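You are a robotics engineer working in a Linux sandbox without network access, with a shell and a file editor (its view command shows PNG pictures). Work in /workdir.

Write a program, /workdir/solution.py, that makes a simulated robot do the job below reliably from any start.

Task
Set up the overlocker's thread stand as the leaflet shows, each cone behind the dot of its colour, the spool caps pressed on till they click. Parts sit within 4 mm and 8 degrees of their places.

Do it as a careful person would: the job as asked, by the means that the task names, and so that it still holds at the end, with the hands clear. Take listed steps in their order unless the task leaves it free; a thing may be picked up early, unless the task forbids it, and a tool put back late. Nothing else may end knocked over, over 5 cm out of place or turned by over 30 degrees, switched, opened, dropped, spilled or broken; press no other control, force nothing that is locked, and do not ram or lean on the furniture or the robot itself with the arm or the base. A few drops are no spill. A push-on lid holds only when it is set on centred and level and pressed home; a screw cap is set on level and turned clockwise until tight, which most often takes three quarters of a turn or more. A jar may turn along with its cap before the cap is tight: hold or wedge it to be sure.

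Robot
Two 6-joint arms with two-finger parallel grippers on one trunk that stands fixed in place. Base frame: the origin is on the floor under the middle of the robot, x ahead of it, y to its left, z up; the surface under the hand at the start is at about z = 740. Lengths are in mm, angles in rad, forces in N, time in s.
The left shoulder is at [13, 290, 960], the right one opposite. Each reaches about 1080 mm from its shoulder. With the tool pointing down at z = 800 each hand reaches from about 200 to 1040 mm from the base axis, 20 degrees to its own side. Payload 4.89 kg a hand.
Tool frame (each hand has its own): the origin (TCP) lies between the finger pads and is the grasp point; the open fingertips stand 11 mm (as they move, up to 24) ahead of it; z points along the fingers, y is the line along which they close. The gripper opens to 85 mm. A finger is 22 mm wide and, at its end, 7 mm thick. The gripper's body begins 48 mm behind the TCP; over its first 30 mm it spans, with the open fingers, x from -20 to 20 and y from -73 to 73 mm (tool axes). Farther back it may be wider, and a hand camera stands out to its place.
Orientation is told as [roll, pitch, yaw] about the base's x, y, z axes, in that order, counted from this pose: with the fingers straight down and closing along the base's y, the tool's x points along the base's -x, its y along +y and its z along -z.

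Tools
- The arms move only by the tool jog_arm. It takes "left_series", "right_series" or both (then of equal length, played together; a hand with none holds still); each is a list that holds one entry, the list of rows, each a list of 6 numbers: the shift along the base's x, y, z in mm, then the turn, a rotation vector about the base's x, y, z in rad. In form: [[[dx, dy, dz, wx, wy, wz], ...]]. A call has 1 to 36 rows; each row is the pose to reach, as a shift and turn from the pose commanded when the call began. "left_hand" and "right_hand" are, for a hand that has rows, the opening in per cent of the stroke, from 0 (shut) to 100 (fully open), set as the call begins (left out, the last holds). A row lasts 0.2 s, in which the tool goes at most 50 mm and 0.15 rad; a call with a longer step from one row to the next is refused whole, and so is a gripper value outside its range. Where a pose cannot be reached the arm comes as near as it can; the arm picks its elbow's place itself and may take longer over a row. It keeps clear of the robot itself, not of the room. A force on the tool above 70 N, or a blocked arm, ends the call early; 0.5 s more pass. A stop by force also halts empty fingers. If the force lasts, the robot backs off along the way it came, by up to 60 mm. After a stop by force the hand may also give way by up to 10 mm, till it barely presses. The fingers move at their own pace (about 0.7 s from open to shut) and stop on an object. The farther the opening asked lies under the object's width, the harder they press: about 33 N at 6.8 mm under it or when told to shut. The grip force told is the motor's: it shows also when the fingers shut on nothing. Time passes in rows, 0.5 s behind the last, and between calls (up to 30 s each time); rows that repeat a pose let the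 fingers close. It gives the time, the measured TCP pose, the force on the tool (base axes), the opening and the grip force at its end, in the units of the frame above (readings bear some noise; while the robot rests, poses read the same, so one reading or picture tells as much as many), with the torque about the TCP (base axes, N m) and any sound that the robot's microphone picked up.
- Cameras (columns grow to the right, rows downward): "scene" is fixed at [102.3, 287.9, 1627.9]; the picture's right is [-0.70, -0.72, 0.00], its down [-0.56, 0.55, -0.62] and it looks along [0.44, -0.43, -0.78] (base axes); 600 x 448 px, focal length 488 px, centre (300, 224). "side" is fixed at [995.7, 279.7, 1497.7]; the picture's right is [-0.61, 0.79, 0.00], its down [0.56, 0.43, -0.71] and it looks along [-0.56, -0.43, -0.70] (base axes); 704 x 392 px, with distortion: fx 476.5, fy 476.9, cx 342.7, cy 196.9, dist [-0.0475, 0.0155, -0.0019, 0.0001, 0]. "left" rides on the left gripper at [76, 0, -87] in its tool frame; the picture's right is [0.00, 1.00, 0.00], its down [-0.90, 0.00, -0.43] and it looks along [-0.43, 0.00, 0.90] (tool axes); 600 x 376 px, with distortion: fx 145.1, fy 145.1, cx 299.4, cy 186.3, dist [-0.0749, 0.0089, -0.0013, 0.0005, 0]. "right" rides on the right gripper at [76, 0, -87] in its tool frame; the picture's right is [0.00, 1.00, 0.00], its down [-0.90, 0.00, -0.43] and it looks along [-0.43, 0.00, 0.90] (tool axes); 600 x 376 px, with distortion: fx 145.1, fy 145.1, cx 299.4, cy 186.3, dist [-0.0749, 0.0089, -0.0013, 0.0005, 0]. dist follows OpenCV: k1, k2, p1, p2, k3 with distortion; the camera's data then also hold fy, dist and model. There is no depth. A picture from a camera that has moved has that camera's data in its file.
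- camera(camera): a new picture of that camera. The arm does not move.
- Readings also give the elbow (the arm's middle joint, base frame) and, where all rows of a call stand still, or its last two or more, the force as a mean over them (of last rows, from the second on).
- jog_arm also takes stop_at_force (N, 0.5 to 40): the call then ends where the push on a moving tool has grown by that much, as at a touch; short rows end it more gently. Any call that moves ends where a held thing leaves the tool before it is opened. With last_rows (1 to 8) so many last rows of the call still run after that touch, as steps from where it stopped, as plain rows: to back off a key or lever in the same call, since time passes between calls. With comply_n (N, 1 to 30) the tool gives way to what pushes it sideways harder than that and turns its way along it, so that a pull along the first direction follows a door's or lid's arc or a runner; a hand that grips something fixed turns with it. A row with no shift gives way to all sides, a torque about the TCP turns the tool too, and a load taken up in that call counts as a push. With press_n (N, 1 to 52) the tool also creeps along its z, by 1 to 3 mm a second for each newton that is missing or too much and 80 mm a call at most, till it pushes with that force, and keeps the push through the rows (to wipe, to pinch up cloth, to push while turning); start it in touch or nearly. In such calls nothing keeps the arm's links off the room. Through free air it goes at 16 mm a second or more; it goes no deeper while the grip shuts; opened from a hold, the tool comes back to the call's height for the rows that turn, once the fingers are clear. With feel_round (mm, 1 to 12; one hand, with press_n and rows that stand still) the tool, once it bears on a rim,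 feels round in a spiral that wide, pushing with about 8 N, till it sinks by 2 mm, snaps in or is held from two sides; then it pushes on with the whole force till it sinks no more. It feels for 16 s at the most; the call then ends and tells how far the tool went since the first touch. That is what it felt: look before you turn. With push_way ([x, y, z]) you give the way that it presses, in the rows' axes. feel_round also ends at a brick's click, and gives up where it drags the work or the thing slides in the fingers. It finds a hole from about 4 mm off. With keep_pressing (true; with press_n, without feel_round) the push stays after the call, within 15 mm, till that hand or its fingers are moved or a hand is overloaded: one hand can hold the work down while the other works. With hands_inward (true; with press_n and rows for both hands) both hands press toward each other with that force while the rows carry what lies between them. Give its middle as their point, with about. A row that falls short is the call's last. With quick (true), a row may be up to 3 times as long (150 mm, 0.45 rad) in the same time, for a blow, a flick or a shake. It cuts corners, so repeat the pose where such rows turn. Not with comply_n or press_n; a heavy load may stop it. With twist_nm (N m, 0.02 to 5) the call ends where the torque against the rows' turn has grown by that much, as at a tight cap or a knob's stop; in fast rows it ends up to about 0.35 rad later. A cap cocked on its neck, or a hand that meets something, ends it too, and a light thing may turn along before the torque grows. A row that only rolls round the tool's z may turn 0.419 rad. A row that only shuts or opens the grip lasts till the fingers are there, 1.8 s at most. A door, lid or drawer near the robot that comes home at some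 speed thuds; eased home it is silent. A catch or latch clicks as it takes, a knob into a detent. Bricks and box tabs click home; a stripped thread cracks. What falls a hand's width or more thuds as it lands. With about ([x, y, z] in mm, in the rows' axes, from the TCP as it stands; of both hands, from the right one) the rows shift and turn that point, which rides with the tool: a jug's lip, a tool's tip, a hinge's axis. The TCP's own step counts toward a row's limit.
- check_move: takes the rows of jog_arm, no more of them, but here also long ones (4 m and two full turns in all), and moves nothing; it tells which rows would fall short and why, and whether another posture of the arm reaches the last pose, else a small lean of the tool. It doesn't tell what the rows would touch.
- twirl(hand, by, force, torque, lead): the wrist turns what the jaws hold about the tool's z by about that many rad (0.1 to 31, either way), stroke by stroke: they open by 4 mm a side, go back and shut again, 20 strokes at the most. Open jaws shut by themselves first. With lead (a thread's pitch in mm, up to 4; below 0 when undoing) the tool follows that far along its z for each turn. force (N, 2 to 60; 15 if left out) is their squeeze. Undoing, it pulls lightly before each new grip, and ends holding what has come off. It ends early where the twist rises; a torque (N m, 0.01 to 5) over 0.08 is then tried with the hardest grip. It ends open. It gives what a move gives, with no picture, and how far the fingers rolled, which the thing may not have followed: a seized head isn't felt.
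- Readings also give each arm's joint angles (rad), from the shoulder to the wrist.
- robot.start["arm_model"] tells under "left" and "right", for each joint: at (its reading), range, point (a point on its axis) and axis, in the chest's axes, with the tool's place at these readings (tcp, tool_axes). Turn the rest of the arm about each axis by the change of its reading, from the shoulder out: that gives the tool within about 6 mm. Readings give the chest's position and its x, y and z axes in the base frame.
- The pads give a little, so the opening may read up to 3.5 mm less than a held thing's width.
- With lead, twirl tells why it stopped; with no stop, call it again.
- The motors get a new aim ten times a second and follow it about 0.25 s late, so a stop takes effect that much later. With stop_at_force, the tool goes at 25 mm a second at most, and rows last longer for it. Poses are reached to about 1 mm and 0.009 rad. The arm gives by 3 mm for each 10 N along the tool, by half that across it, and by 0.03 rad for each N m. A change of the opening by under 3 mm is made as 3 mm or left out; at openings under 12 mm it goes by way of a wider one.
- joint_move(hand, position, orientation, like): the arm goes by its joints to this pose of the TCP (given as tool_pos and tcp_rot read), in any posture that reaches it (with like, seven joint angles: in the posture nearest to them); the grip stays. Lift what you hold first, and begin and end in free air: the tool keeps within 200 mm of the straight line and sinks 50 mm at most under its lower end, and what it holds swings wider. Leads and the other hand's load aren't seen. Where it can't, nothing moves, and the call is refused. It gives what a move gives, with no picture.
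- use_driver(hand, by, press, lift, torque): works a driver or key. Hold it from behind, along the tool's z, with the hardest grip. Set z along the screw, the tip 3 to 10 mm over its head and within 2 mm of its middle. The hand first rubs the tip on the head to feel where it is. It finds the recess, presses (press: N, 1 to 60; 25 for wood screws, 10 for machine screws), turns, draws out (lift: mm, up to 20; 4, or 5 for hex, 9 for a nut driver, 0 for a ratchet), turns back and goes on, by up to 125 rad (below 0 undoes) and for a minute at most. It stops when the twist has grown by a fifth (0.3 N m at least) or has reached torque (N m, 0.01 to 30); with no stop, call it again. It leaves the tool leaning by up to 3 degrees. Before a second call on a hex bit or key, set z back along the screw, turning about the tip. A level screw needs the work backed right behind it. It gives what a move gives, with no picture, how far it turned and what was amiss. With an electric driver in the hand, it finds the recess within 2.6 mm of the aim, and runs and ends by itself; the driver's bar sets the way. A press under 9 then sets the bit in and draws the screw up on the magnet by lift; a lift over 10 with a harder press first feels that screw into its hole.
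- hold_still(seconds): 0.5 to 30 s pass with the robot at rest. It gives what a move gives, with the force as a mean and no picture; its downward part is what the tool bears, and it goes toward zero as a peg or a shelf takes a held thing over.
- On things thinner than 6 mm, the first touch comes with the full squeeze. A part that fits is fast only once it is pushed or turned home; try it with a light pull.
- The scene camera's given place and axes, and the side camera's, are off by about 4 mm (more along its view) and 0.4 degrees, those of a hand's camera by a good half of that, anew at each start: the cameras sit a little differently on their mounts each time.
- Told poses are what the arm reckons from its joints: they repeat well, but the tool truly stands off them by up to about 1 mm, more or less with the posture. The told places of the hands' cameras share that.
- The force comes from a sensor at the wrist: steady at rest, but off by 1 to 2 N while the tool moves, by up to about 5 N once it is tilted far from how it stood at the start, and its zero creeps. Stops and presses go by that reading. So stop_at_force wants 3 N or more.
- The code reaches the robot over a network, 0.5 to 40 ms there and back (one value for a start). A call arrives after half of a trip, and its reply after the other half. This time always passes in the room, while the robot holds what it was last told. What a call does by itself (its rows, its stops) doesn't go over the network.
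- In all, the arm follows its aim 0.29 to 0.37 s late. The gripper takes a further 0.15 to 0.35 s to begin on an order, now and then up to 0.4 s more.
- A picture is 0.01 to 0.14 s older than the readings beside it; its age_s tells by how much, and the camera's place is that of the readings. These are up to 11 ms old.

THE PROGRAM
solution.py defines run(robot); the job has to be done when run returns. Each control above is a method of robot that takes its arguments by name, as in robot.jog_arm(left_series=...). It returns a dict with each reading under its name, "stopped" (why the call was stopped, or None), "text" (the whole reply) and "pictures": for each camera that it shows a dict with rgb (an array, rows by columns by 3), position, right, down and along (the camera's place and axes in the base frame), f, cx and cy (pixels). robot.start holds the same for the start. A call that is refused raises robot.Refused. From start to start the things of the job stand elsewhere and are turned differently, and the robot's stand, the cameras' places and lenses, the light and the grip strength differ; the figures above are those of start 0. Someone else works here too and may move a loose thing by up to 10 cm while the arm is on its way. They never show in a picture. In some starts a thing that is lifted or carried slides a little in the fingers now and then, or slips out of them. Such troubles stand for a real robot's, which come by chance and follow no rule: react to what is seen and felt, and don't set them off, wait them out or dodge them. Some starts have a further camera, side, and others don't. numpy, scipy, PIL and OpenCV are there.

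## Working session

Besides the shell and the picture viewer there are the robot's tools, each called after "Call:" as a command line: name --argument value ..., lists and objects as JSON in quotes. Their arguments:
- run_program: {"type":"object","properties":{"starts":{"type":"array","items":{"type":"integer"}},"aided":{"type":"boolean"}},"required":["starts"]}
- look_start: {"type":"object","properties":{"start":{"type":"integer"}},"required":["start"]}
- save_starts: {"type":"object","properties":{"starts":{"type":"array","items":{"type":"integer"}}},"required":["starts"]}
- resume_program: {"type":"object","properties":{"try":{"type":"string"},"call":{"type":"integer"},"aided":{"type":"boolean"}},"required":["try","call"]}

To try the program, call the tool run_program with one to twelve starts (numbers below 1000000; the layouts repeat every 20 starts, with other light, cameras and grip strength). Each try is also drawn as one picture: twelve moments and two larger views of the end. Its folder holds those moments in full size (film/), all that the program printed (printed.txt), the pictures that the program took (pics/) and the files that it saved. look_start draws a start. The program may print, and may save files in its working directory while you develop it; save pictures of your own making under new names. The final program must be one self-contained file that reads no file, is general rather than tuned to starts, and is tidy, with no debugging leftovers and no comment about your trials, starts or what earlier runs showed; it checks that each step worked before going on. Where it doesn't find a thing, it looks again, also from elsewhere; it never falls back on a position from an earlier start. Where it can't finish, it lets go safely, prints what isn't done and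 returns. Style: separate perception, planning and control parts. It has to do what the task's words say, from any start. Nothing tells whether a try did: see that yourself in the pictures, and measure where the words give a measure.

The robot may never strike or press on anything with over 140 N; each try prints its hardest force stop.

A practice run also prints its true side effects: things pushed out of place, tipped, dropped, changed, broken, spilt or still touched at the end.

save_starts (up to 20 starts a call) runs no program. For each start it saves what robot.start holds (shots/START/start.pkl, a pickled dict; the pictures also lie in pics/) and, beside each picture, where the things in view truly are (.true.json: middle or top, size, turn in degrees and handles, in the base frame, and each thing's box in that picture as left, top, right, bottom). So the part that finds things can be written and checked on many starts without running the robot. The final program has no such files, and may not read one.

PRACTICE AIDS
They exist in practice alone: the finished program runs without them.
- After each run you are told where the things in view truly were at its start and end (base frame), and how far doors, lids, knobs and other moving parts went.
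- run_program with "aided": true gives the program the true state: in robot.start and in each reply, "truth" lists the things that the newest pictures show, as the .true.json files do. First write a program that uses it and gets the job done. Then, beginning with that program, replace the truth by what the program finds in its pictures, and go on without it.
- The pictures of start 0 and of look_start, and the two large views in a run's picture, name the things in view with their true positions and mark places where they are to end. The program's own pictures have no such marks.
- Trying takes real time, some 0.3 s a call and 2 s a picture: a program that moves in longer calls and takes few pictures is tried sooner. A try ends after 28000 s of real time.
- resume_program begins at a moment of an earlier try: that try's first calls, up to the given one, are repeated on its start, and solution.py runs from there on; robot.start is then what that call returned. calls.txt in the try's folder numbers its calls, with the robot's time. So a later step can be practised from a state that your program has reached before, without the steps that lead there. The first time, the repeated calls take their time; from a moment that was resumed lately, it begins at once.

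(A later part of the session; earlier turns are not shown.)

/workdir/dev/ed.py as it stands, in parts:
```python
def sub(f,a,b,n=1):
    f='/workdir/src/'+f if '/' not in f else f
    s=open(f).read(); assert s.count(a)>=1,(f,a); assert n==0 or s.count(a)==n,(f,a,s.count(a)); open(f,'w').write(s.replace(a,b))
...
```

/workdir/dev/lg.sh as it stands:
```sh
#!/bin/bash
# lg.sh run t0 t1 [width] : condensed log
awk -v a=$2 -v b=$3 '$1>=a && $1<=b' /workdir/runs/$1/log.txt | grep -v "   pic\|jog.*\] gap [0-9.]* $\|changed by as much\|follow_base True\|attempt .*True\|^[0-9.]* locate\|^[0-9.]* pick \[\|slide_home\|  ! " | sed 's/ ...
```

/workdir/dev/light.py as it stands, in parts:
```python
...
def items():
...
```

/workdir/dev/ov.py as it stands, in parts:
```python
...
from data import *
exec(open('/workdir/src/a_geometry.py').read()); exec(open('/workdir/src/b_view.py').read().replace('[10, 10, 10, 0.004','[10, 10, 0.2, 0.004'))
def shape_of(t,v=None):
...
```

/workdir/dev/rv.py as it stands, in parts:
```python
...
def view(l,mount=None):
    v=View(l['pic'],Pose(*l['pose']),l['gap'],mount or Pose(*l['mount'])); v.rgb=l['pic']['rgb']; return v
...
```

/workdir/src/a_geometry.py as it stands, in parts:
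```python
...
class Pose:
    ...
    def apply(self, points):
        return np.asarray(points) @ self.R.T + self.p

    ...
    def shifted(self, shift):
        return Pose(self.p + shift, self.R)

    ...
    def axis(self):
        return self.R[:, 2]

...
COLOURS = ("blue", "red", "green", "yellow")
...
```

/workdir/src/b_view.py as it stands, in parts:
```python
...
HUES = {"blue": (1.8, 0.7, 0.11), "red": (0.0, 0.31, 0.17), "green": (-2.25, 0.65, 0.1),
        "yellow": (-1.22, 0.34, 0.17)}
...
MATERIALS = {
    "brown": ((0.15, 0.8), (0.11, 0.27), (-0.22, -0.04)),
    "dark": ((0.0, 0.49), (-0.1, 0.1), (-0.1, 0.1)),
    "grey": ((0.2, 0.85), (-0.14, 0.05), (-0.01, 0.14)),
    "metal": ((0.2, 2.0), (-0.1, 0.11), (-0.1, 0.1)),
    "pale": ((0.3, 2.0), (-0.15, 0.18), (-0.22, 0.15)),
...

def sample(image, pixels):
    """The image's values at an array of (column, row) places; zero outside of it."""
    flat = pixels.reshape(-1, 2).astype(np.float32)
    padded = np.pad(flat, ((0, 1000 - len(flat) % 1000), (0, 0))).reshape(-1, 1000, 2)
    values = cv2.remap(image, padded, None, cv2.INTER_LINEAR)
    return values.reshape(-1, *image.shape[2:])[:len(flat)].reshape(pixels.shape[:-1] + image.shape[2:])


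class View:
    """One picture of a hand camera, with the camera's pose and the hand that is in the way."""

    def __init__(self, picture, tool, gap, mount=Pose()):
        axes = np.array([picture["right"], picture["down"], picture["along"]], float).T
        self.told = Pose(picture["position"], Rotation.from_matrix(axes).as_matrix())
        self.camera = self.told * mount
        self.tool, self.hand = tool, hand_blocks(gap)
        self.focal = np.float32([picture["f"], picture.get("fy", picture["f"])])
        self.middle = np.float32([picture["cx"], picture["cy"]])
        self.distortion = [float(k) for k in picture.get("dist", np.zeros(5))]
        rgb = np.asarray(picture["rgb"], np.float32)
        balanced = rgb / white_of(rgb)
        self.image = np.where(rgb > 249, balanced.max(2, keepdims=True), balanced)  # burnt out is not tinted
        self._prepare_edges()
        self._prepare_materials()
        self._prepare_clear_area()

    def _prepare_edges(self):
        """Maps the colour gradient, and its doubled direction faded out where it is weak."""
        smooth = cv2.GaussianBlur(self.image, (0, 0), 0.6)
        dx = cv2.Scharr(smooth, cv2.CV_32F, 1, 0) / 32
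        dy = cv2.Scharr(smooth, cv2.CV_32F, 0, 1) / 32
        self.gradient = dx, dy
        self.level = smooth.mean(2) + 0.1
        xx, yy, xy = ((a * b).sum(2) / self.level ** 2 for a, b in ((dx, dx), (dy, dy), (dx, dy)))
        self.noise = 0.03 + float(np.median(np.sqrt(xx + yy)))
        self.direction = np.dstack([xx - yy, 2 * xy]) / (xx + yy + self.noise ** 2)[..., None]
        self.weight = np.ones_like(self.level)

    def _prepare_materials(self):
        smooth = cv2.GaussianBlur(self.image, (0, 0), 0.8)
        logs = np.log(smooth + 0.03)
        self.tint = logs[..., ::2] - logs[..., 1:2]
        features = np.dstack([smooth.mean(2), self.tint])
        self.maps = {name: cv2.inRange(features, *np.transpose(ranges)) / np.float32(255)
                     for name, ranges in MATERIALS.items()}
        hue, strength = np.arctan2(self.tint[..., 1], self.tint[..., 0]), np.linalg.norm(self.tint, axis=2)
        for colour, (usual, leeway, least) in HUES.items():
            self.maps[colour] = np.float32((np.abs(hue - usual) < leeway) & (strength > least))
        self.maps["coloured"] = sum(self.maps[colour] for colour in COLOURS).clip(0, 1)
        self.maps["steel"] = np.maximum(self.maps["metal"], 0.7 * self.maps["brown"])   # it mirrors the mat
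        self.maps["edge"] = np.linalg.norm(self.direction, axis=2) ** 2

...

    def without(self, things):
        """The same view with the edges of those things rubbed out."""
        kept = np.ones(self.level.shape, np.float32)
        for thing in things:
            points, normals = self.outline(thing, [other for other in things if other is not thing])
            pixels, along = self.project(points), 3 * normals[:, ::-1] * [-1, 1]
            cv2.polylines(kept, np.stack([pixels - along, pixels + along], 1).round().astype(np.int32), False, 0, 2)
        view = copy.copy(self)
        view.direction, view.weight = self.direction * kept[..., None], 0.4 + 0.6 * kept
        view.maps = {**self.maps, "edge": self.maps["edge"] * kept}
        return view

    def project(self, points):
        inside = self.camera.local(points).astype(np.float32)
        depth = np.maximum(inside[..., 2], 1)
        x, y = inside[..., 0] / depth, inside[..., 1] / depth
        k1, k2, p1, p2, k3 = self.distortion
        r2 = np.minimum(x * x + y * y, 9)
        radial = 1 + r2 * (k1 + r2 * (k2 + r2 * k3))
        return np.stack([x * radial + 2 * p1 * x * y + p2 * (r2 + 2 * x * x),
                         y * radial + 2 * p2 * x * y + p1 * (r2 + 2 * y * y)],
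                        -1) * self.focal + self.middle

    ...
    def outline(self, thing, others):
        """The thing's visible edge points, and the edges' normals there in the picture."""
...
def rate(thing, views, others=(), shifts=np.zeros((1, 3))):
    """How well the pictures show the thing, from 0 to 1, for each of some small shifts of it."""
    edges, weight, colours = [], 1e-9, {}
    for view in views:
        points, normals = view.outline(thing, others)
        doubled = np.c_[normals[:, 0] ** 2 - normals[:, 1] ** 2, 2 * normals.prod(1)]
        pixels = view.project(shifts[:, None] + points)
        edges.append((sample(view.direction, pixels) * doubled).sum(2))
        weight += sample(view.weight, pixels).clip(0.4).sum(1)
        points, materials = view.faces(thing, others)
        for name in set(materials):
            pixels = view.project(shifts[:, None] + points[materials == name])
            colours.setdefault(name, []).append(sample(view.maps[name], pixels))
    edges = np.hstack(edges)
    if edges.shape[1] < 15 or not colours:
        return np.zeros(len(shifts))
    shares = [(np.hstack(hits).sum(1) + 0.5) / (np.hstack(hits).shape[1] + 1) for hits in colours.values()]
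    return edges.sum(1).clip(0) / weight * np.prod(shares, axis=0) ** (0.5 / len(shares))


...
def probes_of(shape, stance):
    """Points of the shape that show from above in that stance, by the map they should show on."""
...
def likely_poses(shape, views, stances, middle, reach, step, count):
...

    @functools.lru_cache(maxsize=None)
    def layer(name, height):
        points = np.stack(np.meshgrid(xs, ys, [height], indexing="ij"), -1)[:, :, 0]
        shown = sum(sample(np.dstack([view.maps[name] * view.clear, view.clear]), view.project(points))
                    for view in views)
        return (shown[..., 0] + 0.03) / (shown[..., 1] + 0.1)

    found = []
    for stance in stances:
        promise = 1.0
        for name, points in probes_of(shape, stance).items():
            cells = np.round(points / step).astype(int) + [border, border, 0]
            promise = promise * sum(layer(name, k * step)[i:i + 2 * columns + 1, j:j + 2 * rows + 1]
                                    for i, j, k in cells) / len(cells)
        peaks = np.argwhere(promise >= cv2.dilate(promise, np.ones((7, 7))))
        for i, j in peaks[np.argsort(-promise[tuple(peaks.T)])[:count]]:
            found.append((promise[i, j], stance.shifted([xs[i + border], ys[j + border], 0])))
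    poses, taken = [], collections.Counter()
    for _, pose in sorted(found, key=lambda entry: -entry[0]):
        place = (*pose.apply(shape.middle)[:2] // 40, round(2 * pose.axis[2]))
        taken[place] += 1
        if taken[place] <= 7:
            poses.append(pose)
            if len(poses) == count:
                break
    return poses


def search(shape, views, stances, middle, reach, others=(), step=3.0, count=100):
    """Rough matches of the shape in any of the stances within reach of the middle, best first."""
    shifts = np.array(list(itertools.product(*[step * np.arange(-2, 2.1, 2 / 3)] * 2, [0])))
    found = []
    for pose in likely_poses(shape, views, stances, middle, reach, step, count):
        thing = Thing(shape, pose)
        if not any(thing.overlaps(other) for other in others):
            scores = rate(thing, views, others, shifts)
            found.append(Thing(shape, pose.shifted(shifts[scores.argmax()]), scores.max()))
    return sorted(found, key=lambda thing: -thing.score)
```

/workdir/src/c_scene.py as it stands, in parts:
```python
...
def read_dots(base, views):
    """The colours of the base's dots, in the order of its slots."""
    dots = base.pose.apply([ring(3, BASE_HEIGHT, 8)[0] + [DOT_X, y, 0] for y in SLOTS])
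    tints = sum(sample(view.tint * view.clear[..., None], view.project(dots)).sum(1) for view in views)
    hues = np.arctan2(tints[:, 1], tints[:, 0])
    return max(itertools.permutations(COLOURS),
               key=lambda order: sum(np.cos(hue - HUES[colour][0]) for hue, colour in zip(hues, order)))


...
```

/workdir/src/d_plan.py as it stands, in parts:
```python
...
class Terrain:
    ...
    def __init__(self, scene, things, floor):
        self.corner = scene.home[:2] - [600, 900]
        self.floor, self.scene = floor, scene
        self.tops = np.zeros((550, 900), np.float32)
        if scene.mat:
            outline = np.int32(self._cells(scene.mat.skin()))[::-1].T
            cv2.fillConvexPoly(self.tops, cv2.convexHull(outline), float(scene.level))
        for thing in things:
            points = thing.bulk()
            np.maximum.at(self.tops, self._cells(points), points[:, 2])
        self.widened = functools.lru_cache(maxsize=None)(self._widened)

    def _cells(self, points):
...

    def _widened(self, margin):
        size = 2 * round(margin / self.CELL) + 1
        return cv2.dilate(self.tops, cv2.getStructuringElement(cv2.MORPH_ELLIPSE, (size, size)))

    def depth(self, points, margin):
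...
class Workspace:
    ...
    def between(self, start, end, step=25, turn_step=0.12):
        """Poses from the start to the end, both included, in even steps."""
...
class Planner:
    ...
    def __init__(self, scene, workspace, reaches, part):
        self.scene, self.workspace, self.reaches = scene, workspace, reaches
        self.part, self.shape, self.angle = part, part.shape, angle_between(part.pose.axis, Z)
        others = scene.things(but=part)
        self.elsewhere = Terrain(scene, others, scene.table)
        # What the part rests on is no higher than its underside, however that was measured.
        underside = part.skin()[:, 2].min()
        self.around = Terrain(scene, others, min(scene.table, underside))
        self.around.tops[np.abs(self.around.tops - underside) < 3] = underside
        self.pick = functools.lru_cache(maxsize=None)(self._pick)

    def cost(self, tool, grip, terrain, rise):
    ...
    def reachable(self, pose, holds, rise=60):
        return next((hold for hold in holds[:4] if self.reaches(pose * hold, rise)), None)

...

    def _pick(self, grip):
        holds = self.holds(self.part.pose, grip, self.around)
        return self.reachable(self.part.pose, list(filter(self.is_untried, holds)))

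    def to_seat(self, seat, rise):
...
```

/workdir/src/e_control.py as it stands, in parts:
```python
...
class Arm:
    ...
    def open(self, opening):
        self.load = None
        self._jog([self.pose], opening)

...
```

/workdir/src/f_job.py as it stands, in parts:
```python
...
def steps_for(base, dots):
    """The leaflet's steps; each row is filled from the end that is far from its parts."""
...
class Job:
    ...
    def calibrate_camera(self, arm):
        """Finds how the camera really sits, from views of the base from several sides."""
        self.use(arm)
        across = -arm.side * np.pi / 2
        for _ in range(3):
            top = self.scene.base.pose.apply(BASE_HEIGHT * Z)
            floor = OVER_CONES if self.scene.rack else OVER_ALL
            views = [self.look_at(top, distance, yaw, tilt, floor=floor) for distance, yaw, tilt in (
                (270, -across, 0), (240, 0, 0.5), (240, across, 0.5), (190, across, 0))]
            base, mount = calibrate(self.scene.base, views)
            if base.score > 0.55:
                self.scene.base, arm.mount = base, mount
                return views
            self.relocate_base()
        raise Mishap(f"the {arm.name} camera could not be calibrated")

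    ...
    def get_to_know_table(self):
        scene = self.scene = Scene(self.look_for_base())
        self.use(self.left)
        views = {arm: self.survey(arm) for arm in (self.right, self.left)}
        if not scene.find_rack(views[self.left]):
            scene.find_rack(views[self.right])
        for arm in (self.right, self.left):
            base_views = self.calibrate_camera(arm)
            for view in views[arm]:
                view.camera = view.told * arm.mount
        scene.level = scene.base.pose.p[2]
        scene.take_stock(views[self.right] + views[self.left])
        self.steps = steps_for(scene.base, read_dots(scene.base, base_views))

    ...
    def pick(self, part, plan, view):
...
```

Call:
run_program --starts '[300,301,302,303,304,305,306,307,308,309,310,311]' --aided true

```text
start 300: the simulator could not run this start; take another

start 301: the simulator could not run this start; take another

start 302: the program ran to its end; ended at 777 s after 400 calls; force stops 0; side effects: none; picture: runs/022_start302/film.png
truly, at the start (base frame, mm): thread stand base middle [434.0, -166.0, 761.0], turned -76.0 degrees; spindle middle [495.0, 225.0, 797.0], turned -90.0 degrees; cone holder middle [378.0, -396.0, 762.0], turned -72.0 degrees; overlocker cone middle [295.0, 70.0, 782.0], turned -90.0 degrees; spindle middle [495.0, 180.0, 797.0], turned -90.0 degrees; cone holder middle [260.0, -448.0, 762.0], turned -46.0 degrees; overlocker cone middle [376.0, 159.0, 782.0], turned -172.0 degrees; spindle middle [495.0, 135.0, 797.0], turned -90.0 degrees; cone holder middle [340.0, -497.0, 762.0], turned 18.0 degrees; overlocker cone middle [395.0, 60.0, 782.0], turned -90.0 degrees; spindle middle [495.0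, 90.0, 797.0], turned -90.0 degrees; cone holder middle [502.0, -518.0, 762.0], turned -97.0 degrees; overlocker cone middle [295.0, 160.0, 782.0], turned -90.0 degrees; square mast middle [495.0, 45.0, 824.0], turned -90.0 degrees; thread guide middle [301.0, -140.0, 759.0], turned -90.0 degrees; spool cap middle [440.0, -353.0, 760.0], turned 87.0 degrees
truly, at the end (base frame, mm): thread stand base middle [434.0, -166.0, 761.0], turned -76.0 degrees; spindle middle [449.0, -261.0, 803.0], turned -91.0 degrees; cone holder middle [449.0, -261.0, 786.0], turned -58.0 degrees; overlocker cone middle [404.0, -74.0, 810.0], turned -90.0 degrees; spindle middle [434.0, -199.0, 803.0], turned -91.0 degrees; cone holder middle [434.0, -199.0, 786.0], turned 30.0 degrees; overlocker cone middle [419.0, -136.0, 810.0], turned -172.0 degrees; spindle middle [419.0, -137.0, 803.0], turned -89.0 degrees; cone holder middle [419.0, -137.0, 786.0], turned 33.0 degrees; overlocker cone middle [435.0, -199.0, 810.0], turned -90.0 degrees; spindle middle [404.0, -75.0, 803.0], turned -91.0 degrees; cone holder middle [404.0, -74.0, 786.0], turned -83.0 degrees; overlocker cone middle [449.0, -261.0, 810.0], turned -91.0 degrees; square mast middle [469.0, -157.0, 830.0], turned -76.0 degrees; thread guide middle [451.0, -162.0, 899.0], turned -76.0 degrees; spool cap middle [449.0, -261.0, 848.0], turned 101.0 degrees
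done 18/18 clock 777 cpu 97 calls 400 pics 102 taps {}

start 303: the simulator could not run this start; take another

start 304: the simulator could not run this start; take another

start 305: the program ran to its end; ended at 930 s after 484 calls; force stops 0; side effects: none; picture: runs/022_start305/film.png
truly, at the start (base frame, mm): thread stand base middle [545.0, -40.0, 761.0], turned -90.0 degrees; spindle middle [595.0, 325.0, 797.0], turned -90.0 degrees; cone holder middle [327.0, -301.0, 760.0], turned 73.0 degrees; overlocker cone middle [395.0, 170.0, 782.0], turned -90.0 degrees; spindle middle [595.0, 280.0, 797.0], turned -90.0 degrees; cone holder middle [606.0, -390.0, 762.0], turned 78.0 degrees; overlocker cone middle [482.0, 236.0, 782.0], turned 127.0 degrees; spindle middle [595.0, 235.0, 797.0], turned -90.0 degrees; cone holder middle [369.0, -386.0, 762.0], turned -26.0 degrees; overlocker cone middle [506.0, 145.0, 782.0], turned 43.0 degrees; spindle middle [595.0, 190.0, 797.0], turned -90.0 degrees; cone holder middle [497.0, -361.0, 762.0], turned 121.0 degrees; overlocker cone middle [395.0, 260.0, 782.0], turned -90.0 degrees; square mast middle [595.0, 145.0, 824.0], turned -90.0 degrees; thread guide middle [401.0, -40.0, 759.0], turned -90.0 degrees; spool cap middle [550.0, -240.0, 760.0], turned -90.0 degrees
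truly, at the end (base frame, mm): thread stand base middle [545.0, -40.0, 761.0], turned -90.0 degrees; spindle middle [537.0, -136.0, 803.0], turned -90.0 degrees; cone holder middle [537.0, -136.0, 786.0], turned -172.0 degrees; overlocker cone middle [537.0, 57.0, 810.0], turned -90.0 degrees; spindle middle [537.0, -72.0, 803.0], turned -90.0 degrees; cone holder middle [537.0, -8.0, 786.0], turned 54.0 degrees; overlocker cone middle [537.0, -8.0, 810.0], turned 128.0 degrees; spindle middle [537.0, -8.0, 803.0], turned -90.0 degrees; cone holder middle [537.0, 57.0, 786.0], turned -40.0 degrees; overlocker cone middle [537.0, -72.0, 810.0], turned 14.0 degrees; spindle middle [537.0, 56.0, 803.0], turned -90.0 degrees; cone holder middle [537.0, -72.0, 786.0], turned 150.0 degrees; overlocker cone middle [537.0, -136.0, 810.0], turned -90.0 degrees; square mast middle [581.0, -40.0, 830.0], turned -90.0 degrees; thread guide middle [561.0, -39.0, 899.0], turned -91.0 degrees; spool cap middle [537.0, -136.0, 848.0], turned -105.0 degrees
done 18/18 clock 930 cpu 98 calls 484 pics 109 taps {'spindle': 13}

start 306: the program ran to its end; ended at 902 s after 465 calls; force stops 0; side effects: none; picture: runs/022_start306/film.png
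truly, at the start (base frame, mm): thread stand base middle [745.0, 10.0, 761.0], turned -90.0 degrees; spindle middle [795.0, 375.0, 797.0], turned -90.0 degrees; cone holder middle [626.0, -205.0, 762.0], turned 141.0 degrees; overlocker cone middle [595.0, 220.0, 782.0], turned -90.0 degrees; spindle middle [795.0, 330.0, 797.0], turned -90.0 degrees; cone holder middle [606.0, -333.0, 762.0], turned -158.0 degrees; overlocker cone middle [705.0, 290.0, 782.0], turned 46.0 degrees; spindle middle [795.0, 285.0, 797.0], turned -90.0 degrees; cone holder middle [759.0, -356.0, 762.0], turned 139.0 degrees; overlocker cone middle [695.0, 210.0, 782.0], turned -90.0 degrees; spindle middle [795.0, 240.0, 797.0], turned -90.0 degrees; cone holder middle [524.0, -265.0, 759.0], turned 61.0 degrees; overlocker cone middle [595.0, 310.0, 782.0], turned -90.0 degrees; square mast middle [795.0, 195.0, 824.0], turned -90.0 degrees; thread guide middle [601.0, 10.0, 759.0], turned -90.0 degrees; spool cap middle [750.0, -190.0, 760.0], turned -90.0 degrees
truly, at the end (base frame, mm): thread stand base middle [745.0, 10.0, 761.0], turned -90.0 degrees; spindle middle [737.0, -86.0, 803.0], turned -90.0 degrees; cone holder middle [737.0, -86.0, 786.0], turned 141.0 degrees; overlocker cone middle [737.0, 107.0, 810.0], turned -90.0 degrees; spindle middle [737.0, -22.0, 803.0], turned -89.0 degrees; overlocker cone middle [737.0, 42.0, 810.0], turned 45.0 degrees; spindle middle [737.0, 42.0, 803.0], turned -90.0 degrees; cone holder middle [737.0, 42.0, 786.0], turned 140.0 degrees; overlocker cone middle [737.0, -21.0, 810.0], turned -89.0 degrees; spindle middle [737.0, 106.0, 803.0], turned -90.0 degrees; cone holder middle [737.0, -22.0, 786.0], turned 157.0 degrees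; overlocker cone middle [738.0, -86.0, 810.0], turned -90.0 degrees; square mast middle [781.0, 10.0, 830.0], turned -90.0 degrees; thread guide middle [761.0, 10.0, 899.0], turned -90.0 degrees; spool cap middle [737.0, -86.0, 848.0], turned -89.0 degrees; spool cap middle [737.0, 42.0, 848.0], turned -105.0 degrees
done 18/18 clock 902 cpu 109 calls 465 pics 121 taps {}

start 307: the simulator could not run this start; take another

start 308: the simulator could not run this start; take another

start 309: the simulator could not run this start; take another

start 310: the program did not end by itself; ended at 75 s after 44 calls; force stops 0; side effects: none; picture: runs/022_start310/film.png
truly, at the start (base frame, mm): thread stand base middle [445.0, 10.0, 761.0], turned -90.0 degrees; spindle middle [495.0, 375.0, 797.0], turned -90.0 degrees; cone holder middle [388.0, -209.0, 762.0], turned 135.0 degrees; overlocker cone middle [295.0, 220.0, 782.0], turned -90.0 degrees; spindle middle [495.0, 330.0, 797.0], turned -90.0 degrees; cone holder middle [346.0, -368.0, 762.0], turned 54.0 degrees; overlocker cone middle [368.0, 300.0, 782.0], turned -165.0 degrees; spindle middle [495.0, 285.0, 797.0], turned -90.0 degrees; cone holder middle [544.0, -354.0, 762.0], turned -9.0 degrees; overlocker cone middle [395.0, 210.0, 782.0], turned -90.0 degrees; spindle middle [495.0, 240.0, 797.0], turned -90.0 degrees; cone holder middle [433.0, -329.0, 762.0], turned -116.0 degrees; overlocker cone middle [295.0, 310.0, 782.0], turned -90.0 degrees; square mast middle [495.0, 195.0, 824.0], turned -90.0 degrees; thread guide middle [303.0, 52.0, 759.0], turned -85.0 degrees; spool cap middle [450.0, -190.0, 760.0], turned -90.0 degrees
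truly, at the end (base frame, mm): thread stand base middle [445.0, 10.0, 761.0], turned -90.0 degrees; spindle middle [495.0, 375.0, 797.0], turned -90.0 degrees; cone holder middle [388.0, -209.0, 762.0], turned 135.0 degrees; overlocker cone middle [295.0, 220.0, 782.0], turned -90.0 degrees; spindle middle [495.0, 330.0, 797.0], turned -90.0 degrees; cone holder middle [346.0, -368.0, 762.0], turned 54.0 degrees; overlocker cone middle [368.0, 300.0, 782.0], turned -165.0 degrees; spindle middle [495.0, 285.0, 797.0], turned -90.0 degrees; cone holder middle [544.0, -354.0, 762.0], turned -9.0 degrees; overlocker cone middle [395.0, 210.0, 782.0], turned -90.0 degrees; spindle middle [495.0, 240.0, 797.0], turned -90.0 degrees; cone holder middle [433.0, -329.0, 762.0], turned -116.0 degrees; overlocker cone middle [295.0, 310.0, 782.0], turned -90.0 degrees; square mast middle [495.0, 195.0, 824.0], turned -90.0 degrees; thread guide middle [303.0, 52.0, 759.0], turned -85.0 degrees; spool cap middle [450.0, -190.0, 760.0], turned -90.0 degrees

start 311: the program ran to its end; ended at 806 s after 417 calls; force stops 0; side effects: none; picture: runs/022_start311/film.png
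truly, at the start (base frame, mm): thread stand base middle [545.0, -40.0, 761.0], turned -90.0 degrees; spindle middle [595.0, 325.0, 797.0], turned -90.0 degrees; cone holder middle [413.0, -278.0, 762.0], turned 174.0 degrees; overlocker cone middle [395.0, 170.0, 782.0], turned -90.0 degrees; spindle middle [595.0, 280.0, 797.0], turned -90.0 degrees; cone holder middle [402.0, -345.0, 762.0], turned -176.0 degrees; overlocker cone middle [485.0, 250.0, 782.0], turned -90.0 degrees; spindle middle [595.0, 235.0, 797.0], turned -90.0 degrees; cone holder middle [674.0, -272.0, 758.0], turned 89.0 degrees; overlocker cone middle [495.0, 160.0, 782.0], turned -90.0 degrees; spindle middle [595.0, 190.0, 797.0], turned -90.0 degrees; cone holder middle [464.0, -391.0, 762.0], turned 80.0 degrees; overlocker cone middle [395.0, 260.0, 782.0], turned -90.0 degrees; square mast middle [595.0, 145.0, 824.0], turned -90.0 degrees; thread guide middle [401.0, -40.0, 759.0], turned -90.0 degrees; spool cap middle [536.0, -252.0, 760.0], turned -101.0 degrees
truly, at the end (base frame, mm): thread stand base middle [545.0, -40.0, 761.0], turned -90.0 degrees; spindle middle [537.0, -136.0, 803.0], turned -89.0 degrees; cone holder middle [536.0, -71.0, 786.0], turned 143.0 degrees; overlocker cone middle [538.0, 57.0, 810.0], turned -90.0 degrees; spindle middle [537.0, -72.0, 803.0], turned -92.0 degrees; cone holder middle [537.0, -8.0, 786.0], turned 155.0 degrees; overlocker cone middle [537.0, -7.0, 810.0], turned -90.0 degrees; spindle middle [537.0, -8.0, 803.0], turned -90.0 degrees; cone holder middle [537.0, -136.0, 786.0], turned 150.0 degrees; overlocker cone middle [536.0, -71.0, 810.0], turned -91.0 degrees; spindle middle [537.0, 56.0, 803.0], turned -90.0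 degrees; cone holder middle [537.0, 56.0, 786.0], turned 50.0 degrees; overlocker cone middle [537.0, -136.0, 810.0], turned -90.0 degrees; square mast middle [581.0, -39.0, 830.0], turned -89.0 degrees; thread guide middle [561.0, -40.0, 899.0], turned -90.0 degrees; spool cap middle [537.0, -136.0, 848.0], turned -131.0 degrees
done 18/18 clock 806 cpu 97 calls 417 pics 106 taps {'spindle': 1}
```

```bash
cd /workdir; ls runs | tail -15; ls -la runs/022_start310; tail -5 runs/022_start310/log.txt | cut -c1-250; cat runs/022_start310/printed.txt | tail; tail -3 runs/022_start310/calls.txt | cut -c1-200; df -h /workdir /tmp | cat; free -m; du -sh runs; uptime; ps aux --sort=-%mem | head -5 | cut -c1-200
```

```text
020_start213
021_start221
021_start228
022_start300
022_start301
022_start302
022_start303
022_start304
022_start305
022_start306
022_start307
022_start308
022_start309
022_start310
022_start311
total 1436
drwxr-xr-x  4 agent agent    4096 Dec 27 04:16 .
drwxr-xr-x 62 agent agent    4096 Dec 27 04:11 ..
-rw-r--r--  1 agent agent     799 Jan  1  1970 calls.txt
drwxr-xr-x  2 agent agent    4096 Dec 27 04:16 film
-rw-r--r--  1 agent agent 1333705 Jan  1  1970 film.png
-rw-r--r--  1 agent agent    2149 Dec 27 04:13 log.txt
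drwxr-xr-x  2 agent agent    4096 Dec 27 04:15 pics
-rw-r--r--  1 agent agent       0 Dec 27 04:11 printed.txt
-rw-r--r--  1 agent agent  108335 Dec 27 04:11 solution.py
64.5    jog r 29 [419.6, -421.9, 1048.8] [0.003, 0.0, 0.004] F [0.0, 0.6, -0.2] gap 85.2 
69.5    jog l 21 [444.0, 85.9, 956.5] [0.002, 0.0, 1.571] F [0.0, 0.3, -0.7] gap 85.2 
69.5    pic 12
74.5    jog l 21 [438.1, 9.6, 943.2] [-0.005, -0.497, 0.007] F [0.8, 1.0, -0.6] gap 85.2 
74.5    pic 13
42 69.6 s check_move
43 74.5 s jog_arm
44 74.6 s camera
Filesystem      Size  Used Avail Use% Mounted on
/dev/vda        252G  6.9G   75G   9% /
/dev/vda        252G  6.9G   75G   9% /
               total        used        free      shared  buff/cache   available
Mem:            3984         355        3456          13         397        3629
Swap:              0           0           0
4.9G	runs
 04:31:55 up  5:47,  0 users,  load average: 0.20, 4.12, 7.70
USER       PID %CPU %MEM    VSZ   RSS TTY      STAT START   TIME COMMAND
root         1  0.4  0.3  67500 14980 ?        S<Ll Dec26   1:42 /process_api --firecracker-init --addr 0.0.0.0:2024 --max-ws-buffer-size 32768 --block-local-connections --log-vsock-port 5002 --contro
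agent     6523  0.0  0.1   7112  4232 ?        R    04:31   0:00 ps aux --sort=-%mem
agent     6525  0.0  0.0   7696  3364 ?        S    04:31   0:00 cut -c1-200
```

```bash
cd /workdir && python3 dev/stock.py 022_start302 022_start305 020_start213 > /tmp/stock_before.txt; cat > /tmp/e2.py <<'EOF'
exec(open('/workdir/dev/ed.py').read())
f='b_view.py'
between(f,'def sample(','class View:','''def sample(image, pixels):
    """The image's values at an array of (column, row) places; zero outside of it, and 1 for a full byte."""
    flat = pixels.reshape(-1, 2).astype(np.float32)
    padded = np.pad(flat, ((0, 1000 - len(flat) % 1000), (0, 0))).reshape(-1, 1000, 2)
    values = cv2.remap(image, padded, None, cv2.INTER_LINEAR).reshape(-1, *image.shape[2:])[:len(flat)]
    values = values.reshape(pixels.shape[:-1] + image.shape[2:])
    return values / np.float32(255) if image.dtype == np.uint8 else values


def as_bytes(shares):
    return np.uint8(255 * shares)


''')
sub(f,'''        self.image = np.where(rgb > 249, balanced.max(2, keepdims=True), balanced)  # burnt out is not tinted
        self._prepare_edges()
        self._prepare_materials()
''','''        image = np.where(rgb > 249, balanced.max(2, keepdims=True), balanced)   # burnt out is not tinted
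        self._prepare_edges(image)
        self._prepare_materials(image)
''')
sub(f,'def _prepare_edges(self):','def _prepare_edges(self, image):')
sub(f,'def _prepare_materials(self):','def _prepare_materials(self, image):')
sub(f,'GaussianBlur(self.image,','GaussianBlur(image,',2)
sub(f,'''        self.weight = np.ones_like(self.level)
''','''        self.kept = np.full(self.level.shape, 255, np.uint8)    # where edges are not rubbed out
''')
between(f,'        self.maps = {name: cv2.inRange','    def without(','''        self.maps = {name: cv2.inRange(features, *np.transpose(ranges)) for name, ranges in MATERIALS.items()}
        hue, strength = np.arctan2(self.tint[..., 1], self.tint[..., 0]), np.linalg.norm(self.tint, axis=2)
        for colour, (usual, leeway, least) in HUES.items():
            self.maps[colour] = as_bytes((np.abs(hue - usual) < leeway) & (strength > least))
        self.maps["coloured"] = np.max([self.maps[colour] for colour in COLOURS], axis=0)
        self.maps["steel"] = self.maps["metal"] | (self.maps["brown"] & 178)    # it may mirror the mat
        self.maps["edge"] = as_bytes(np.linalg.norm(self.direction, axis=2) ** 2)

    def _prepare_clear_area(self):
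        self.clear = np.zeros(self.level.shape, np.uint8)
        self.clear[3:-3, 3:-3] = 255
        self.framed = self.clear.copy()
        for block in self.hand:
            pixels = self.project(self.tool.apply(np.r_[block.corners, block.creases[0]]))
            cv2.fillConvexPoly(self.clear, cv2.convexHull(pixels.round().astype(np.int32)), 0)
        self.clear = cv2.erode(self.clear, np.ones((5, 5), np.uint8))

''')
between(f,'        kept = np.ones(self.level.shape, np.float32)','    def project(','''        view = copy.copy(self)
        view.kept = self.kept.copy()
        for thing in things:
            points, normals = self.outline(thing, [other for other in things if other is not thing])
            pixels, along = self.project(points), 3 * normals[:, ::-1] * [-1, 1]
            strokes = np.stack([pixels - along, pixels + along], 1)
            cv2.polylines(view.kept, strokes.round().astype(np.int32), False, 0, 2)
        view.direction = self.direction * (view.kept[..., None] > 0)
        view.maps = {**self.maps, "edge": self.maps["edge"] & view.kept}
        return view

''')
sub(f,'weight += sample(view.weight, pixels).clip(0.4).sum(1)','weight += (0.4 + 0.6 * sample(view.kept, pixels)).sum(1)')
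sub(f,'view.maps[name] * view.clear','view.maps[name] & view.clear')
between(f,'''    found = []
    for stance in stances:''','def search(','''    found = []
    for index, stance in enumerate(stances):
        promise = 1.0
        for name, points in probes_of(shape, stance).items():
            cells = np.round(points / step).astype(int) + [border, border, 0]
            promise = promise * sum(layer(name, k * step)[i:i + 2 * columns + 1, j:j + 2 * rows + 1]
                                    for i, j, k in cells) / len(cells)
        i, j = np.nonzero(promise >= cv2.dilate(promise, np.ones((7, 7))))
        peaks = np.c_[promise[i, j], np.full(len(i), index), xs[i + border], ys[j + border]]
        found.append(peaks[np.argsort(-peaks[:, 0])[:count]])
    found = np.concatenate(found)
    poses, taken = [], collections.Counter()
    for _, index, x, y in found[np.argsort(-found[:, 0], kind="stable")]:
        pose = stances[int(index)].shifted([x, y, 0])
        place = (*pose.apply(shape.middle)[:2] // 40, round(2 * pose.axis[2]))
        taken[place] += 1
        if taken[place] <= 7:
            poses.append(pose)
            if len(poses) == count:
                break
    return poses


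''')
sub('c_scene.py','''    tints = sum(sample(view.tint * view.clear[..., None], view.project(dots)).sum(1) for view in views)
''','''    tints = sum(sample(view.tint * (view.clear[..., None] > 0), view.project(dots)).sum(1) for view in views)
''')
f='d_plan.py'
sub(f,'''        self.widened = functools.lru_cache(maxsize=None)(self._widened)
''','''        self._widened = {}
''')
sub(f,'''    def _widened(self, margin):
        size = 2 * round(margin / self.CELL) + 1
        return cv2.dilate(self.tops, cv2.getStructuringElement(cv2.MORPH_ELLIPSE, (size, size)))
''','''    def widened(self, margin):
        if margin not in self._widened:
            disc = cv2.getStructuringElement(cv2.MORPH_ELLIPSE, (2 * round(margin / self.CELL) + 1,) * 2)
            self._widened[margin] = cv2.dilate(self.tops, disc)
        return self._widened[margin]
''')
sub(f,'''        self.pick = functools.lru_cache(maxsize=None)(self._pick)
''','''        self._picks = {}
''')
sub(f,'''    def _pick(self, grip):
        holds = self.holds(self.part.pose, grip, self.around)
        return self.reachable(self.part.pose, list(filter(self.is_untried, holds)))
''','''    def pick(self, grip):
        """The best way to take hold of the part with that grip, or None."""
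        if grip not in self._picks:
            holds = filter(self.is_untried, self.holds(self.part.pose, grip, self.around))
            self._picks[grip] = self.reachable(self.part.pose, list(holds))
        return self._picks[grip]
''')
f='f_job.py'
sub(f,'''            base_views = self.calibrate_camera(arm)
''','''            dots = self.calibrate_camera(arm)
''')
sub(f,'steps_for(scene.base, read_dots(scene.base, base_views))','steps_for(scene.base, dots)')
sub(f,'''"""Finds how the camera really sits, from views of the base from several sides."""''','''"""Finds how the camera really sits, from views all round the base; gives the colours of its dots."""''')
sub(f,'''                self.scene.base, arm.mount = base, mount
                return views
''','''                self.scene.base, arm.mount = base, mount
                return read_dots(base, views)
''')
EOF
python3 /tmp/e2.py && grep -n "\.clear\|\.weight\|\.image" src/*.py | grep -v clearing; sed -i "s/^rss('cal')/del V; rss('cal')/" /tmp/mem.py; python3 /tmp/mem.py; python3 dev/stock.py 022_start302 022_start305 020_start213; cat /tmp/stock_before.txt
```

```text
src/b_view.py:135:        self.clear = np.zeros(self.level.shape, np.uint8)
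src/b_view.py:136:        self.clear[3:-3, 3:-3] = 255
src/b_view.py:137:        self.framed = self.clear.copy()
src/b_view.py:140:            cv2.fillConvexPoly(self.clear, cv2.convexHull(pixels.round().astype(np.int32)), 0)
src/b_view.py:141:        self.clear = cv2.erode(self.clear, np.ones((5, 5), np.uint8))
src/b_view.py:174:        beside_hand = sample(self.clear, pixels) > 0.99
src/b_view.py:338:        shown = sum(sample(np.dstack([view.maps[name] & view.clear, view.clear]), view.project(points))
src/c_scene.py:60:    tints = sum(sample(view.tint * (view.clear[..., None] > 0), view.project(dots)).sum(1) for view in views)
start rss 11 peak 11
np cv2 rss 43 peak 43
scipy rss 78 peak 78
module rss 86 peak 86
load rss 130 peak 156
view rss 136 peak 156
{'level': 881, 'direction': 1762, 'kept': 220, 'tint': 1762, 'clear': 220, 'framed': 220, 'rgb': 660} 2864
find_base rss 137 peak 156
cal rss 134 peak 250
views rss 223 peak 250
rack rss 223 peak 250
mat rss 224 peak 250
stock rss 220 peak 250
strays rss 219 peak 250
strays guide rss 219 peak 250
strays mast rss 251 peak 272
start213 base [0.74, 0.87] cal [90. 90.] brgy n 18 rack 0.68 | cones 0.72 0.76 0.69 0.82 | g 0.67 | h 0.79 0.77 0.73 0.71 | c 0.65 0.64 0.61 0.60 
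start302 base [0.8, 0.87] cal [88. 89.] brgy n 18 rack 0.67 | cones 0.75 0.74 0.68 0.81 | g 0.62 | h 0.73 0.72 0.71 0.65 | c 0.62 0.59 0.54 0.53 
start305 base [0.73, 0.83] cal [90. 87.] brgy n 18 rack 0.56 | cones 0.59 0.67 0.58 0.70 | g 0.64 | h 0.70 0.64 0.63 0.57 | c 0.62 0.61 0.59 0.59 
start213 base [0.74, 0.87] cal [90. 90.] brgy n 18 rack 0.68 | cones 0.72 0.76 0.69 0.82 | g 0.67 | h 0.79 0.77 0.73 0.71 | c 0.65 0.64 0.61 0.60 
start302 base [0.8, 0.87] cal [88. 89.] brgy n 18 rack 0.67 | cones 0.75 0.74 0.68 0.81 | g 0.62 | h 0.73 0.72 0.71 0.65 | c 0.62 0.59 0.54 0.53 
start305 base [0.73, 0.83] cal [90. 87.] brgy n 18 rack 0.56 | cones 0.59 0.67 0.58 0.70 | g 0.64 | h 0.70 0.64 0.63 0.57 | c 0.62 0.61 0.59 0.59 
```

```bash
cd /workdir && grep -H PRINT runs/022_start{302,305,306,311}/log.txt | cut -c1-200; grep -n "slide_home.*False" runs/022_start305/log.txt | head -3; T=$(grep "slide_home.*False" runs/022_start305/log.txt | head -1 | cut -d' ' -f1); dev/lg.sh 022_start305 $(echo "$T-25"|bc) $(echo "$T+100"|bc) 250 | head -70
```

```text
runs/022_start302/log.txt:777.2 PRINT done 18/18 clock 777 cpu 97 calls 400 pics 102 taps {}
runs/022_start305/log.txt:929.7 PRINT done 18/18 clock 930 cpu 98 calls 484 pics 109 taps {'spindle': 13}
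runs/022_start306/log.txt:436.2 PRINT cone holder at -96 mm along the base: the cone holder slipped out of the fingers
runs/022_start306/log.txt:754.8 PRINT spool cap at -96 mm along the base: the spool cap is no longer there
runs/022_start306/log.txt:902.5 PRINT done 18/18 clock 902 cpu 109 calls 465 pics 121 taps {}
runs/022_start311/log.txt:806.0 PRINT done 18/18 clock 806 cpu 97 calls 417 pics 106 taps {'spindle': 1}
84:209.7 slide_home [spindle at -96 mm along the base, 755.24] -> False cpu0.0
124:254.1 slide_home [spindle at -32 mm along the base, 755.35] -> False cpu0.0
135:264.3 slide_home [spindle at -32 mm along the base, 755.26] -> False cpu0.0bash: bc: command not found
bash: bc: command not found
```

```bash
cd /workdir && sed -n 66,215p runs/022_start305/log.txt | grep -v "   pic\|changed by" | sed 's/ cpu[0-9.]*//; s/  */ /g; s/\[ /[/g; s/ mm along the base//' | cut -c1-210 | grep -v "jog l [0-9] .*gap 10\.[0-9]* $" | head -90
```

```text
186.4 jog l 9 [596.0, 325.7, 890.1] [-0.003, -0.002, -1.574] F [-0.3, 0.0, -0.3] gap 26.5 
186.4 measure [spindle@[596.1 326.2 798.1] ax[0 0 100] s0.72 (err [1.1 1.2 1.1] tilt 0), [View, View], 1.50] -> True
190.0 jog l 12 [596.3, 325.7, 830.7] [-0.003, -0.002, -1.574] F [0.7, 0.4, 0.2] gap 26.5 
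190.0 measure [spindle@[596.1 326.5 797.9] ax[0 0 100] s0.72 (err [1.1 1.5 0.9] tilt 0), [View, View, View], 1.50] -> True
191.8 jog l 1 [596.3, 325.7, 830.9] [-0.003, -0.002, -1.583] F [0.7, 0.3, 0.3] gap 9.9 
193.5 jog l 4 [596.2, 325.8, 862.7] [-0.003, -0.002, -1.583] F [-0.3, 0.4, -0.3] gap 9.9 
193.5 pick [spindle@[596.1 326.5 797.9] ax[0 0 100] s0.72 (err [0.1 1.5 -31.1] tilt 0), Plan lean 0.00 above True w 10 give 3.5 spot None, View] -> None
201.6 jog l 36 [537.6, -135.4, 873.6] [0.007, 0.0, -1.575] F [0.6, 0.2, -0.4] gap 9.9 
202.7 jog l 1 [537.3, -136.9, 874.3] [-0.002, -0.004, -1.583] F [0.4, 0.2, -0.7] gap 9.9 
202.7 measure_load [View, spindle@[537.2 -136.2 841.5] ax[0 0 100] s0.00 (err [0.2 0.8 1.5] tilt 0)] -> spindle@[537.3 -136. 839.8] ax[0 0 100] s0.44 (err [0.3 1. -0.2] tilt 0)
202.7 follow_base True base@[546.7 -39.3 761.5] ax[0 0 100] s0.92 (err [1.7 0.7 0.5] tilt 0)
204.8 jog l 4 [537.9, -136.4, 865.8] [0.002, 0.007, -1.574] F [0.3, -0.1, -0.5] gap 9.9 
206.4 jog l 4 [537.8, -135.7, 865.4] [0.007, 0.0, -1.583] F [0.4, 0.4, -0.3] gap 9.9 
208.0 jog l 4 [537.4, -137.6, 865.6] [-0.002, -0.004, -1.583] F [0.2, 0.9, -0.2] gap 9.9 
209.7 slide_home [spindle at -96, 755.24] -> False
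209.7 short 17.3 spindle@[537.2 -136.2 820.5] ax[0 0 100] s0.00 (err [0.2 0.8 -0.5] tilt 0)
210.9 jog l 2 [537.1, -137.0, 865.2] [-0.002, -0.004, -1.583] F [-0.3, 0.4, -0.2] gap 9.9 
213.0 jog l 6 [538.1, -136.6, 876.0] [-0.003, 0.002, -1.574] F [-0.3, 0.7, -0.3] gap 9.9 
213.0 measure_load [View, spindle@[538. -135.7 843.2] ax[0 0 100] s0.00 (err [0. 1.3 1.2] tilt 0)] -> spindle@[538. -135.5 841.7] ax[0 0 100] s0.52 (err [0. 1.5 -0.3] tilt 0)
213.0 follow_base True base@[546.6 -39.3 761.5] ax[0 0 100] s0.91 (err [1.6 0.7 0.5] tilt 0)
215.0 jog l 4 [537.5, -136.5, 865.6] [0.009, -0.002, -1.583] F [0.2, 0.7, -0.5] gap 9.9 
216.6 jog l 4 [538.3, -135.5, 865.5] [-0.004, 0.002, -1.574] F [0.0, 0.8, -0.4] gap 9.9 
218.3 jog l 4 [537.4, -136.5, 865.5] [0.003, 0.005, -1.583] F [-0.1, 0.8, -0.4] gap 9.9 
220.8 slide_home [spindle at -96, 755.25] -> True
220.8 short -0.7 spindle@[537.6 -135.5 802.6] ax[-1 0 100] s0.00 (err [0.6 0.5 -0.4] tilt 0)
222.4 jog l 1 [537.2, -136.4, 836.8] [0.007, -0.001, -1.583] F [-0.2, 0.5, 0.1] gap 26.8 
223.8 jog l 3 [537.4, -136.6, 896.5] [0.007, -0.001, -1.583] F [0.0, 0.7, -0.4] gap 26.8 
223.8 check_seated [spindle at -96] -> True
223.8 attempt [spindle at -96] -> True
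223.8 locate [spindle] -> spindle@[594.4 279.1 798. ] ax[0 0 100] s0.40 (err [-0.6 -0.9 1. ] tilt 0)
229.5 jog l 21 [594.3, 203.6, 908.9] [-0.007, 0.003, -1.567] F [-0.5, 0.6, -0.1] gap 26.8 
229.5 measure [spindle@[596.3 281.2 798.3] ax[0 0 100] s0.89 (err [1.3 1.2 1.3] tilt 0), [View], 4] -> True
229.5 to_seat -> Plan lean 0.00 above True w 10 give 3.5 spot None
233.0 jog l 9 [595.7, 280.6, 889.6] [0.005, 0.0, -1.576] F [-0.5, 0.1, -0.1] gap 26.8 
233.0 measure [spindle@[596.1 281.2 798.3] ax[0 0 100] s0.73 (err [1.1 1.2 1.3] tilt 0), [View, View], 1.50] -> True
235.0 jog l 4 [596.8, 281.2, 889.9] [-0.002, -0.004, -1.585] F [0.0, 1.0, -0.1] gap 26.8 
236.6 jog l 4 [595.8, 281.7, 889.5] [0.005, 0.0, -1.576] F [-0.1, 1.0, -0.1] gap 26.8 
239.8 jog l 12 [595.7, 281.3, 831.4] [0.005, 0.0, -1.576] F [-0.2, 0.2, 0.5] gap 26.8 
239.8 measure [spindle@[596.1 283.7 798.2] ax[0 0 100] s0.62 (err [1.1 3.7 1.2] tilt 0), [View, View, View], 1.50] -> True
242.2 jog l 1 [595.6, 281.3, 831.3] [0.002, 0.009, -1.576] F [-0.5, 0.2, 0.5] gap 9.9 
243.9 jog l 4 [595.6, 281.1, 862.3] [0.002, 0.009, -1.576] F [-0.2, 0.7, -0.5] gap 9.9 
243.9 pick [spindle@[596.1 283.7 798.2] ax[0 0 100] s0.62 (err [1.1 3.7 -29.8] tilt 0), Plan lean 0.00 above True w 10 give 3.5 spot None, View] -> None
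250.6 jog l 29 [538.6, -73.6, 874.9] [-0.002, -0.002, -1.576] F [0.0, 0.3, -0.3] gap 9.9 
250.6 measure_load [View, spindle@[538.5 -71.2 841.7] ax[0 0 100] s0.00 (err [0.5 3.8 1.7] tilt 1)] -> spindle@[538.5 -71.2 841.2] ax[0 0 100] s0.42 (err [0.5 3.8 1.2] tilt 1)
250.6 follow_base True base@[546.1 -39.4 761.4] ax[0 0 100] s0.90 (err [1.1 0.6 0.4] tilt 0)
252.6 jog l 4 [537.3, -73.8, 864.7] [0.007, 0.002, -1.585] F [0.4, 0.9, 0.0] gap 9.9 
254.1 slide_home [spindle at -32, 755.35] -> False
254.1 short 18.4 spindle@[537.6 -71.4 821.7] ax[-1 0 100] s0.00 (err [0.6 3.6 0.7] tilt 0)
255.3 jog l 2 [537.2, -73.8, 865.3] [0.007, 0.002, -1.585] F [-0.2, 0.6, 0.2] gap 9.9 
257.4 jog l 6 [538.4, -74.1, 874.9] [-0.002, -0.002, -1.576] F [0.2, 0.6, -0.4] gap 9.9 
257.4 measure_load [View, spindle@[538.3 -71.7 841.7] ax[0 0 100] s0.00 (err [0.3 4.3 1.7] tilt 1)] -> spindle@[538.3 -71.7 841.5] ax[0 0 100] s0.40 (err [0.3 4.3 1.5] tilt 1)
257.4 follow_base True base@[545.8 -39.7 761.3] ax[0 0 100] s0.90 (err [0.8 0.3 0.3] tilt 0)
259.4 jog l 4 [537.7, -74.9, 864.1] [0.007, 0.002, -1.585] F [0.0, 1.0, -0.1] gap 9.9 
261.1 jog l 4 [537.0, -74.0, 864.7] [-0.002, -0.002, -1.576] F [0.0, 0.9, 0.0] gap 9.9 
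262.8 jog l 4 [537.0, -73.8, 864.7] [0.002, 0.01, -1.585] F [0.2, 0.8, 0.0] gap 9.9 
264.3 slide_home [spindle at -32, 755.26] -> False
264.3 short 18.6 spindle@[537.1 -71.1 821.9] ax[0 -1 100] s0.00 (err [0.1 3.9 0.9] tilt 0)
265.6 jog l 2 [537.2, -73.9, 864.7] [0.002, 0.01, -1.585] F [0.1, 0.6, -0.6] gap 9.9 
267.3 jog l 4 [537.4, -76.5, 864.3] [0.0, -0.002, -1.576] F [0.1, 1.1, 0.1] gap 9.9 
268.9 jog l 4 [537.4, -76.0, 864.7] [0.009, 0.002, -1.585] F [0.4, 1.0, -0.3] gap 9.9 
270.6 jog l 4 [537.7, -75.4, 865.4] [0.0, -0.002, -1.576] F [-0.1, 1.2, -0.2] gap 9.9 
272.2 slide_home [spindle at -32, 755.26] -> False
272.2 short 18.7 spindle@[537.6 -73. 822. ] ax[0 0 100] s0.00 (err [0.6 4. 1. ] tilt 0)
273.4 jog l 2 [537.5, -75.2, 864.2] [0.0, -0.002, -1.576] F [0.0, 0.9, -0.3] gap 9.9 
275.1 jog l 4 [537.1, -72.5, 865.0] [0.0, -0.002, -1.576] F [0.1, 0.7, 0.2] gap 9.9 
276.7 slide_home [spindle at -32, 755.26] -> False
276.7 short 18.6 spindle@[537.2 -70.1 821.9] ax[0 0 100] s0.00 (err [0.2 3.9 0.9] tilt 0)
278.0 jog l 2 [537.0, -72.5, 864.5] [0.0, -0.002, -1.576] F [-0.2, 0.7, 0.0] gap 9.9 
279.6 jog l 4 [539.5, -75.6, 864.8] [0.003, 0.009, -1.585] F [0.3, 1.1, -0.3] gap 9.9 
281.3 jog l 4 [538.3, -75.2, 865.1] [0.0, -0.002, -1.576] F [0.3, 0.7, 0.0] gap 9.9 
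282.9 jog l 4 [539.3, -74.8, 864.6] [0.007, 0.002, -1.585] F [-0.1, 1.2, 0.0] gap 9.9 
284.5 slide_home [spindle at -32, 755.26] -> False
284.5 short 18.7 spindle@[539. -72.2 822. ] ax[-1 0 100] s0.00 (err [0. 3.8 1. ] tilt 0)
285.7 jog l 2 [538.9, -74.6, 864.6] [0.007, 0.002, -1.585] F [-0.4, 1.1, 0.0] gap 9.9 
287.4 jog l 4 [536.2, -74.5, 865.4] [-0.002, -0.002, -1.576] F [-0.1, 1.2, 0.3] gap 9.9 
289.0 jog l 4 [536.3, -73.2, 864.3] [0.007, 0.002, -1.585] F [0.3, 1.0, 0.0] gap 9.9 
290.6 jog l 4 [535.6, -73.1, 864.4] [-0.002, -0.002, -1.576] F [-0.1, 1.2, -0.3] gap 9.9 
292.2 slide_home [spindle at -32, 755.26] -> False
292.2 short 18.8 spindle@[535.5 -70.5 822.1] ax[0 0 100] s0.00 (err [0.5 3.5 1.1] tilt 0)
293.4 jog l 2 [535.5, -73.1, 864.4] [-0.005, 0.006, -1.576] F [-0.2, 1.0, -0.4] gap 9.9 
295.1 jog l 4 [538.9, -74.1, 864.7] [0.007, 0.002, -1.576] F [0.4, 1.0, -0.2] gap 9.9 
296.8 jog l 4 [538.6, -72.6, 865.3] [-0.002, -0.004, -1.585] F [0.3, 1.1, -0.2] gap 9.9 
298.4 jog l 4 [539.4, -74.3, 864.2] [0.007, 0.002, -1.576] F [0.5, 1.1, 0.2] gap 9.9 
299.9 slide_home [spindle at -32, 755.26] -> False
299.9 short 18.6 spindle@[539.3 -71.1 821.9] ax[-1 0 100] s0.00 (err [0.3 3.9 0.9] tilt 0)
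301.2 jog l 2 [539.0, -73.8, 864.4] [0.007, 0.002, -1.576] F [-0.1, 0.6, -0.2] gap 9.9 
302.8 jog l 4 [535.8, -74.7, 865.3] [-0.002, -0.003, -1.585] F [0.6, 1.0, -0.4] gap 9.9 
304.4 slide_home [spindle at -32, 755.26] -> False
304.4 short 18.5 spindle@[535.7 -72.4 821.8] ax[0 0 100] s0.00 (err [0.7 3.6 0.8] tilt 0)
305.6 jog l 2 [536.3, -75.6, 864.3] [-0.002, -0.003, -1.585] F [-0.2, 0.9, -0.2] gap 9.9 
```

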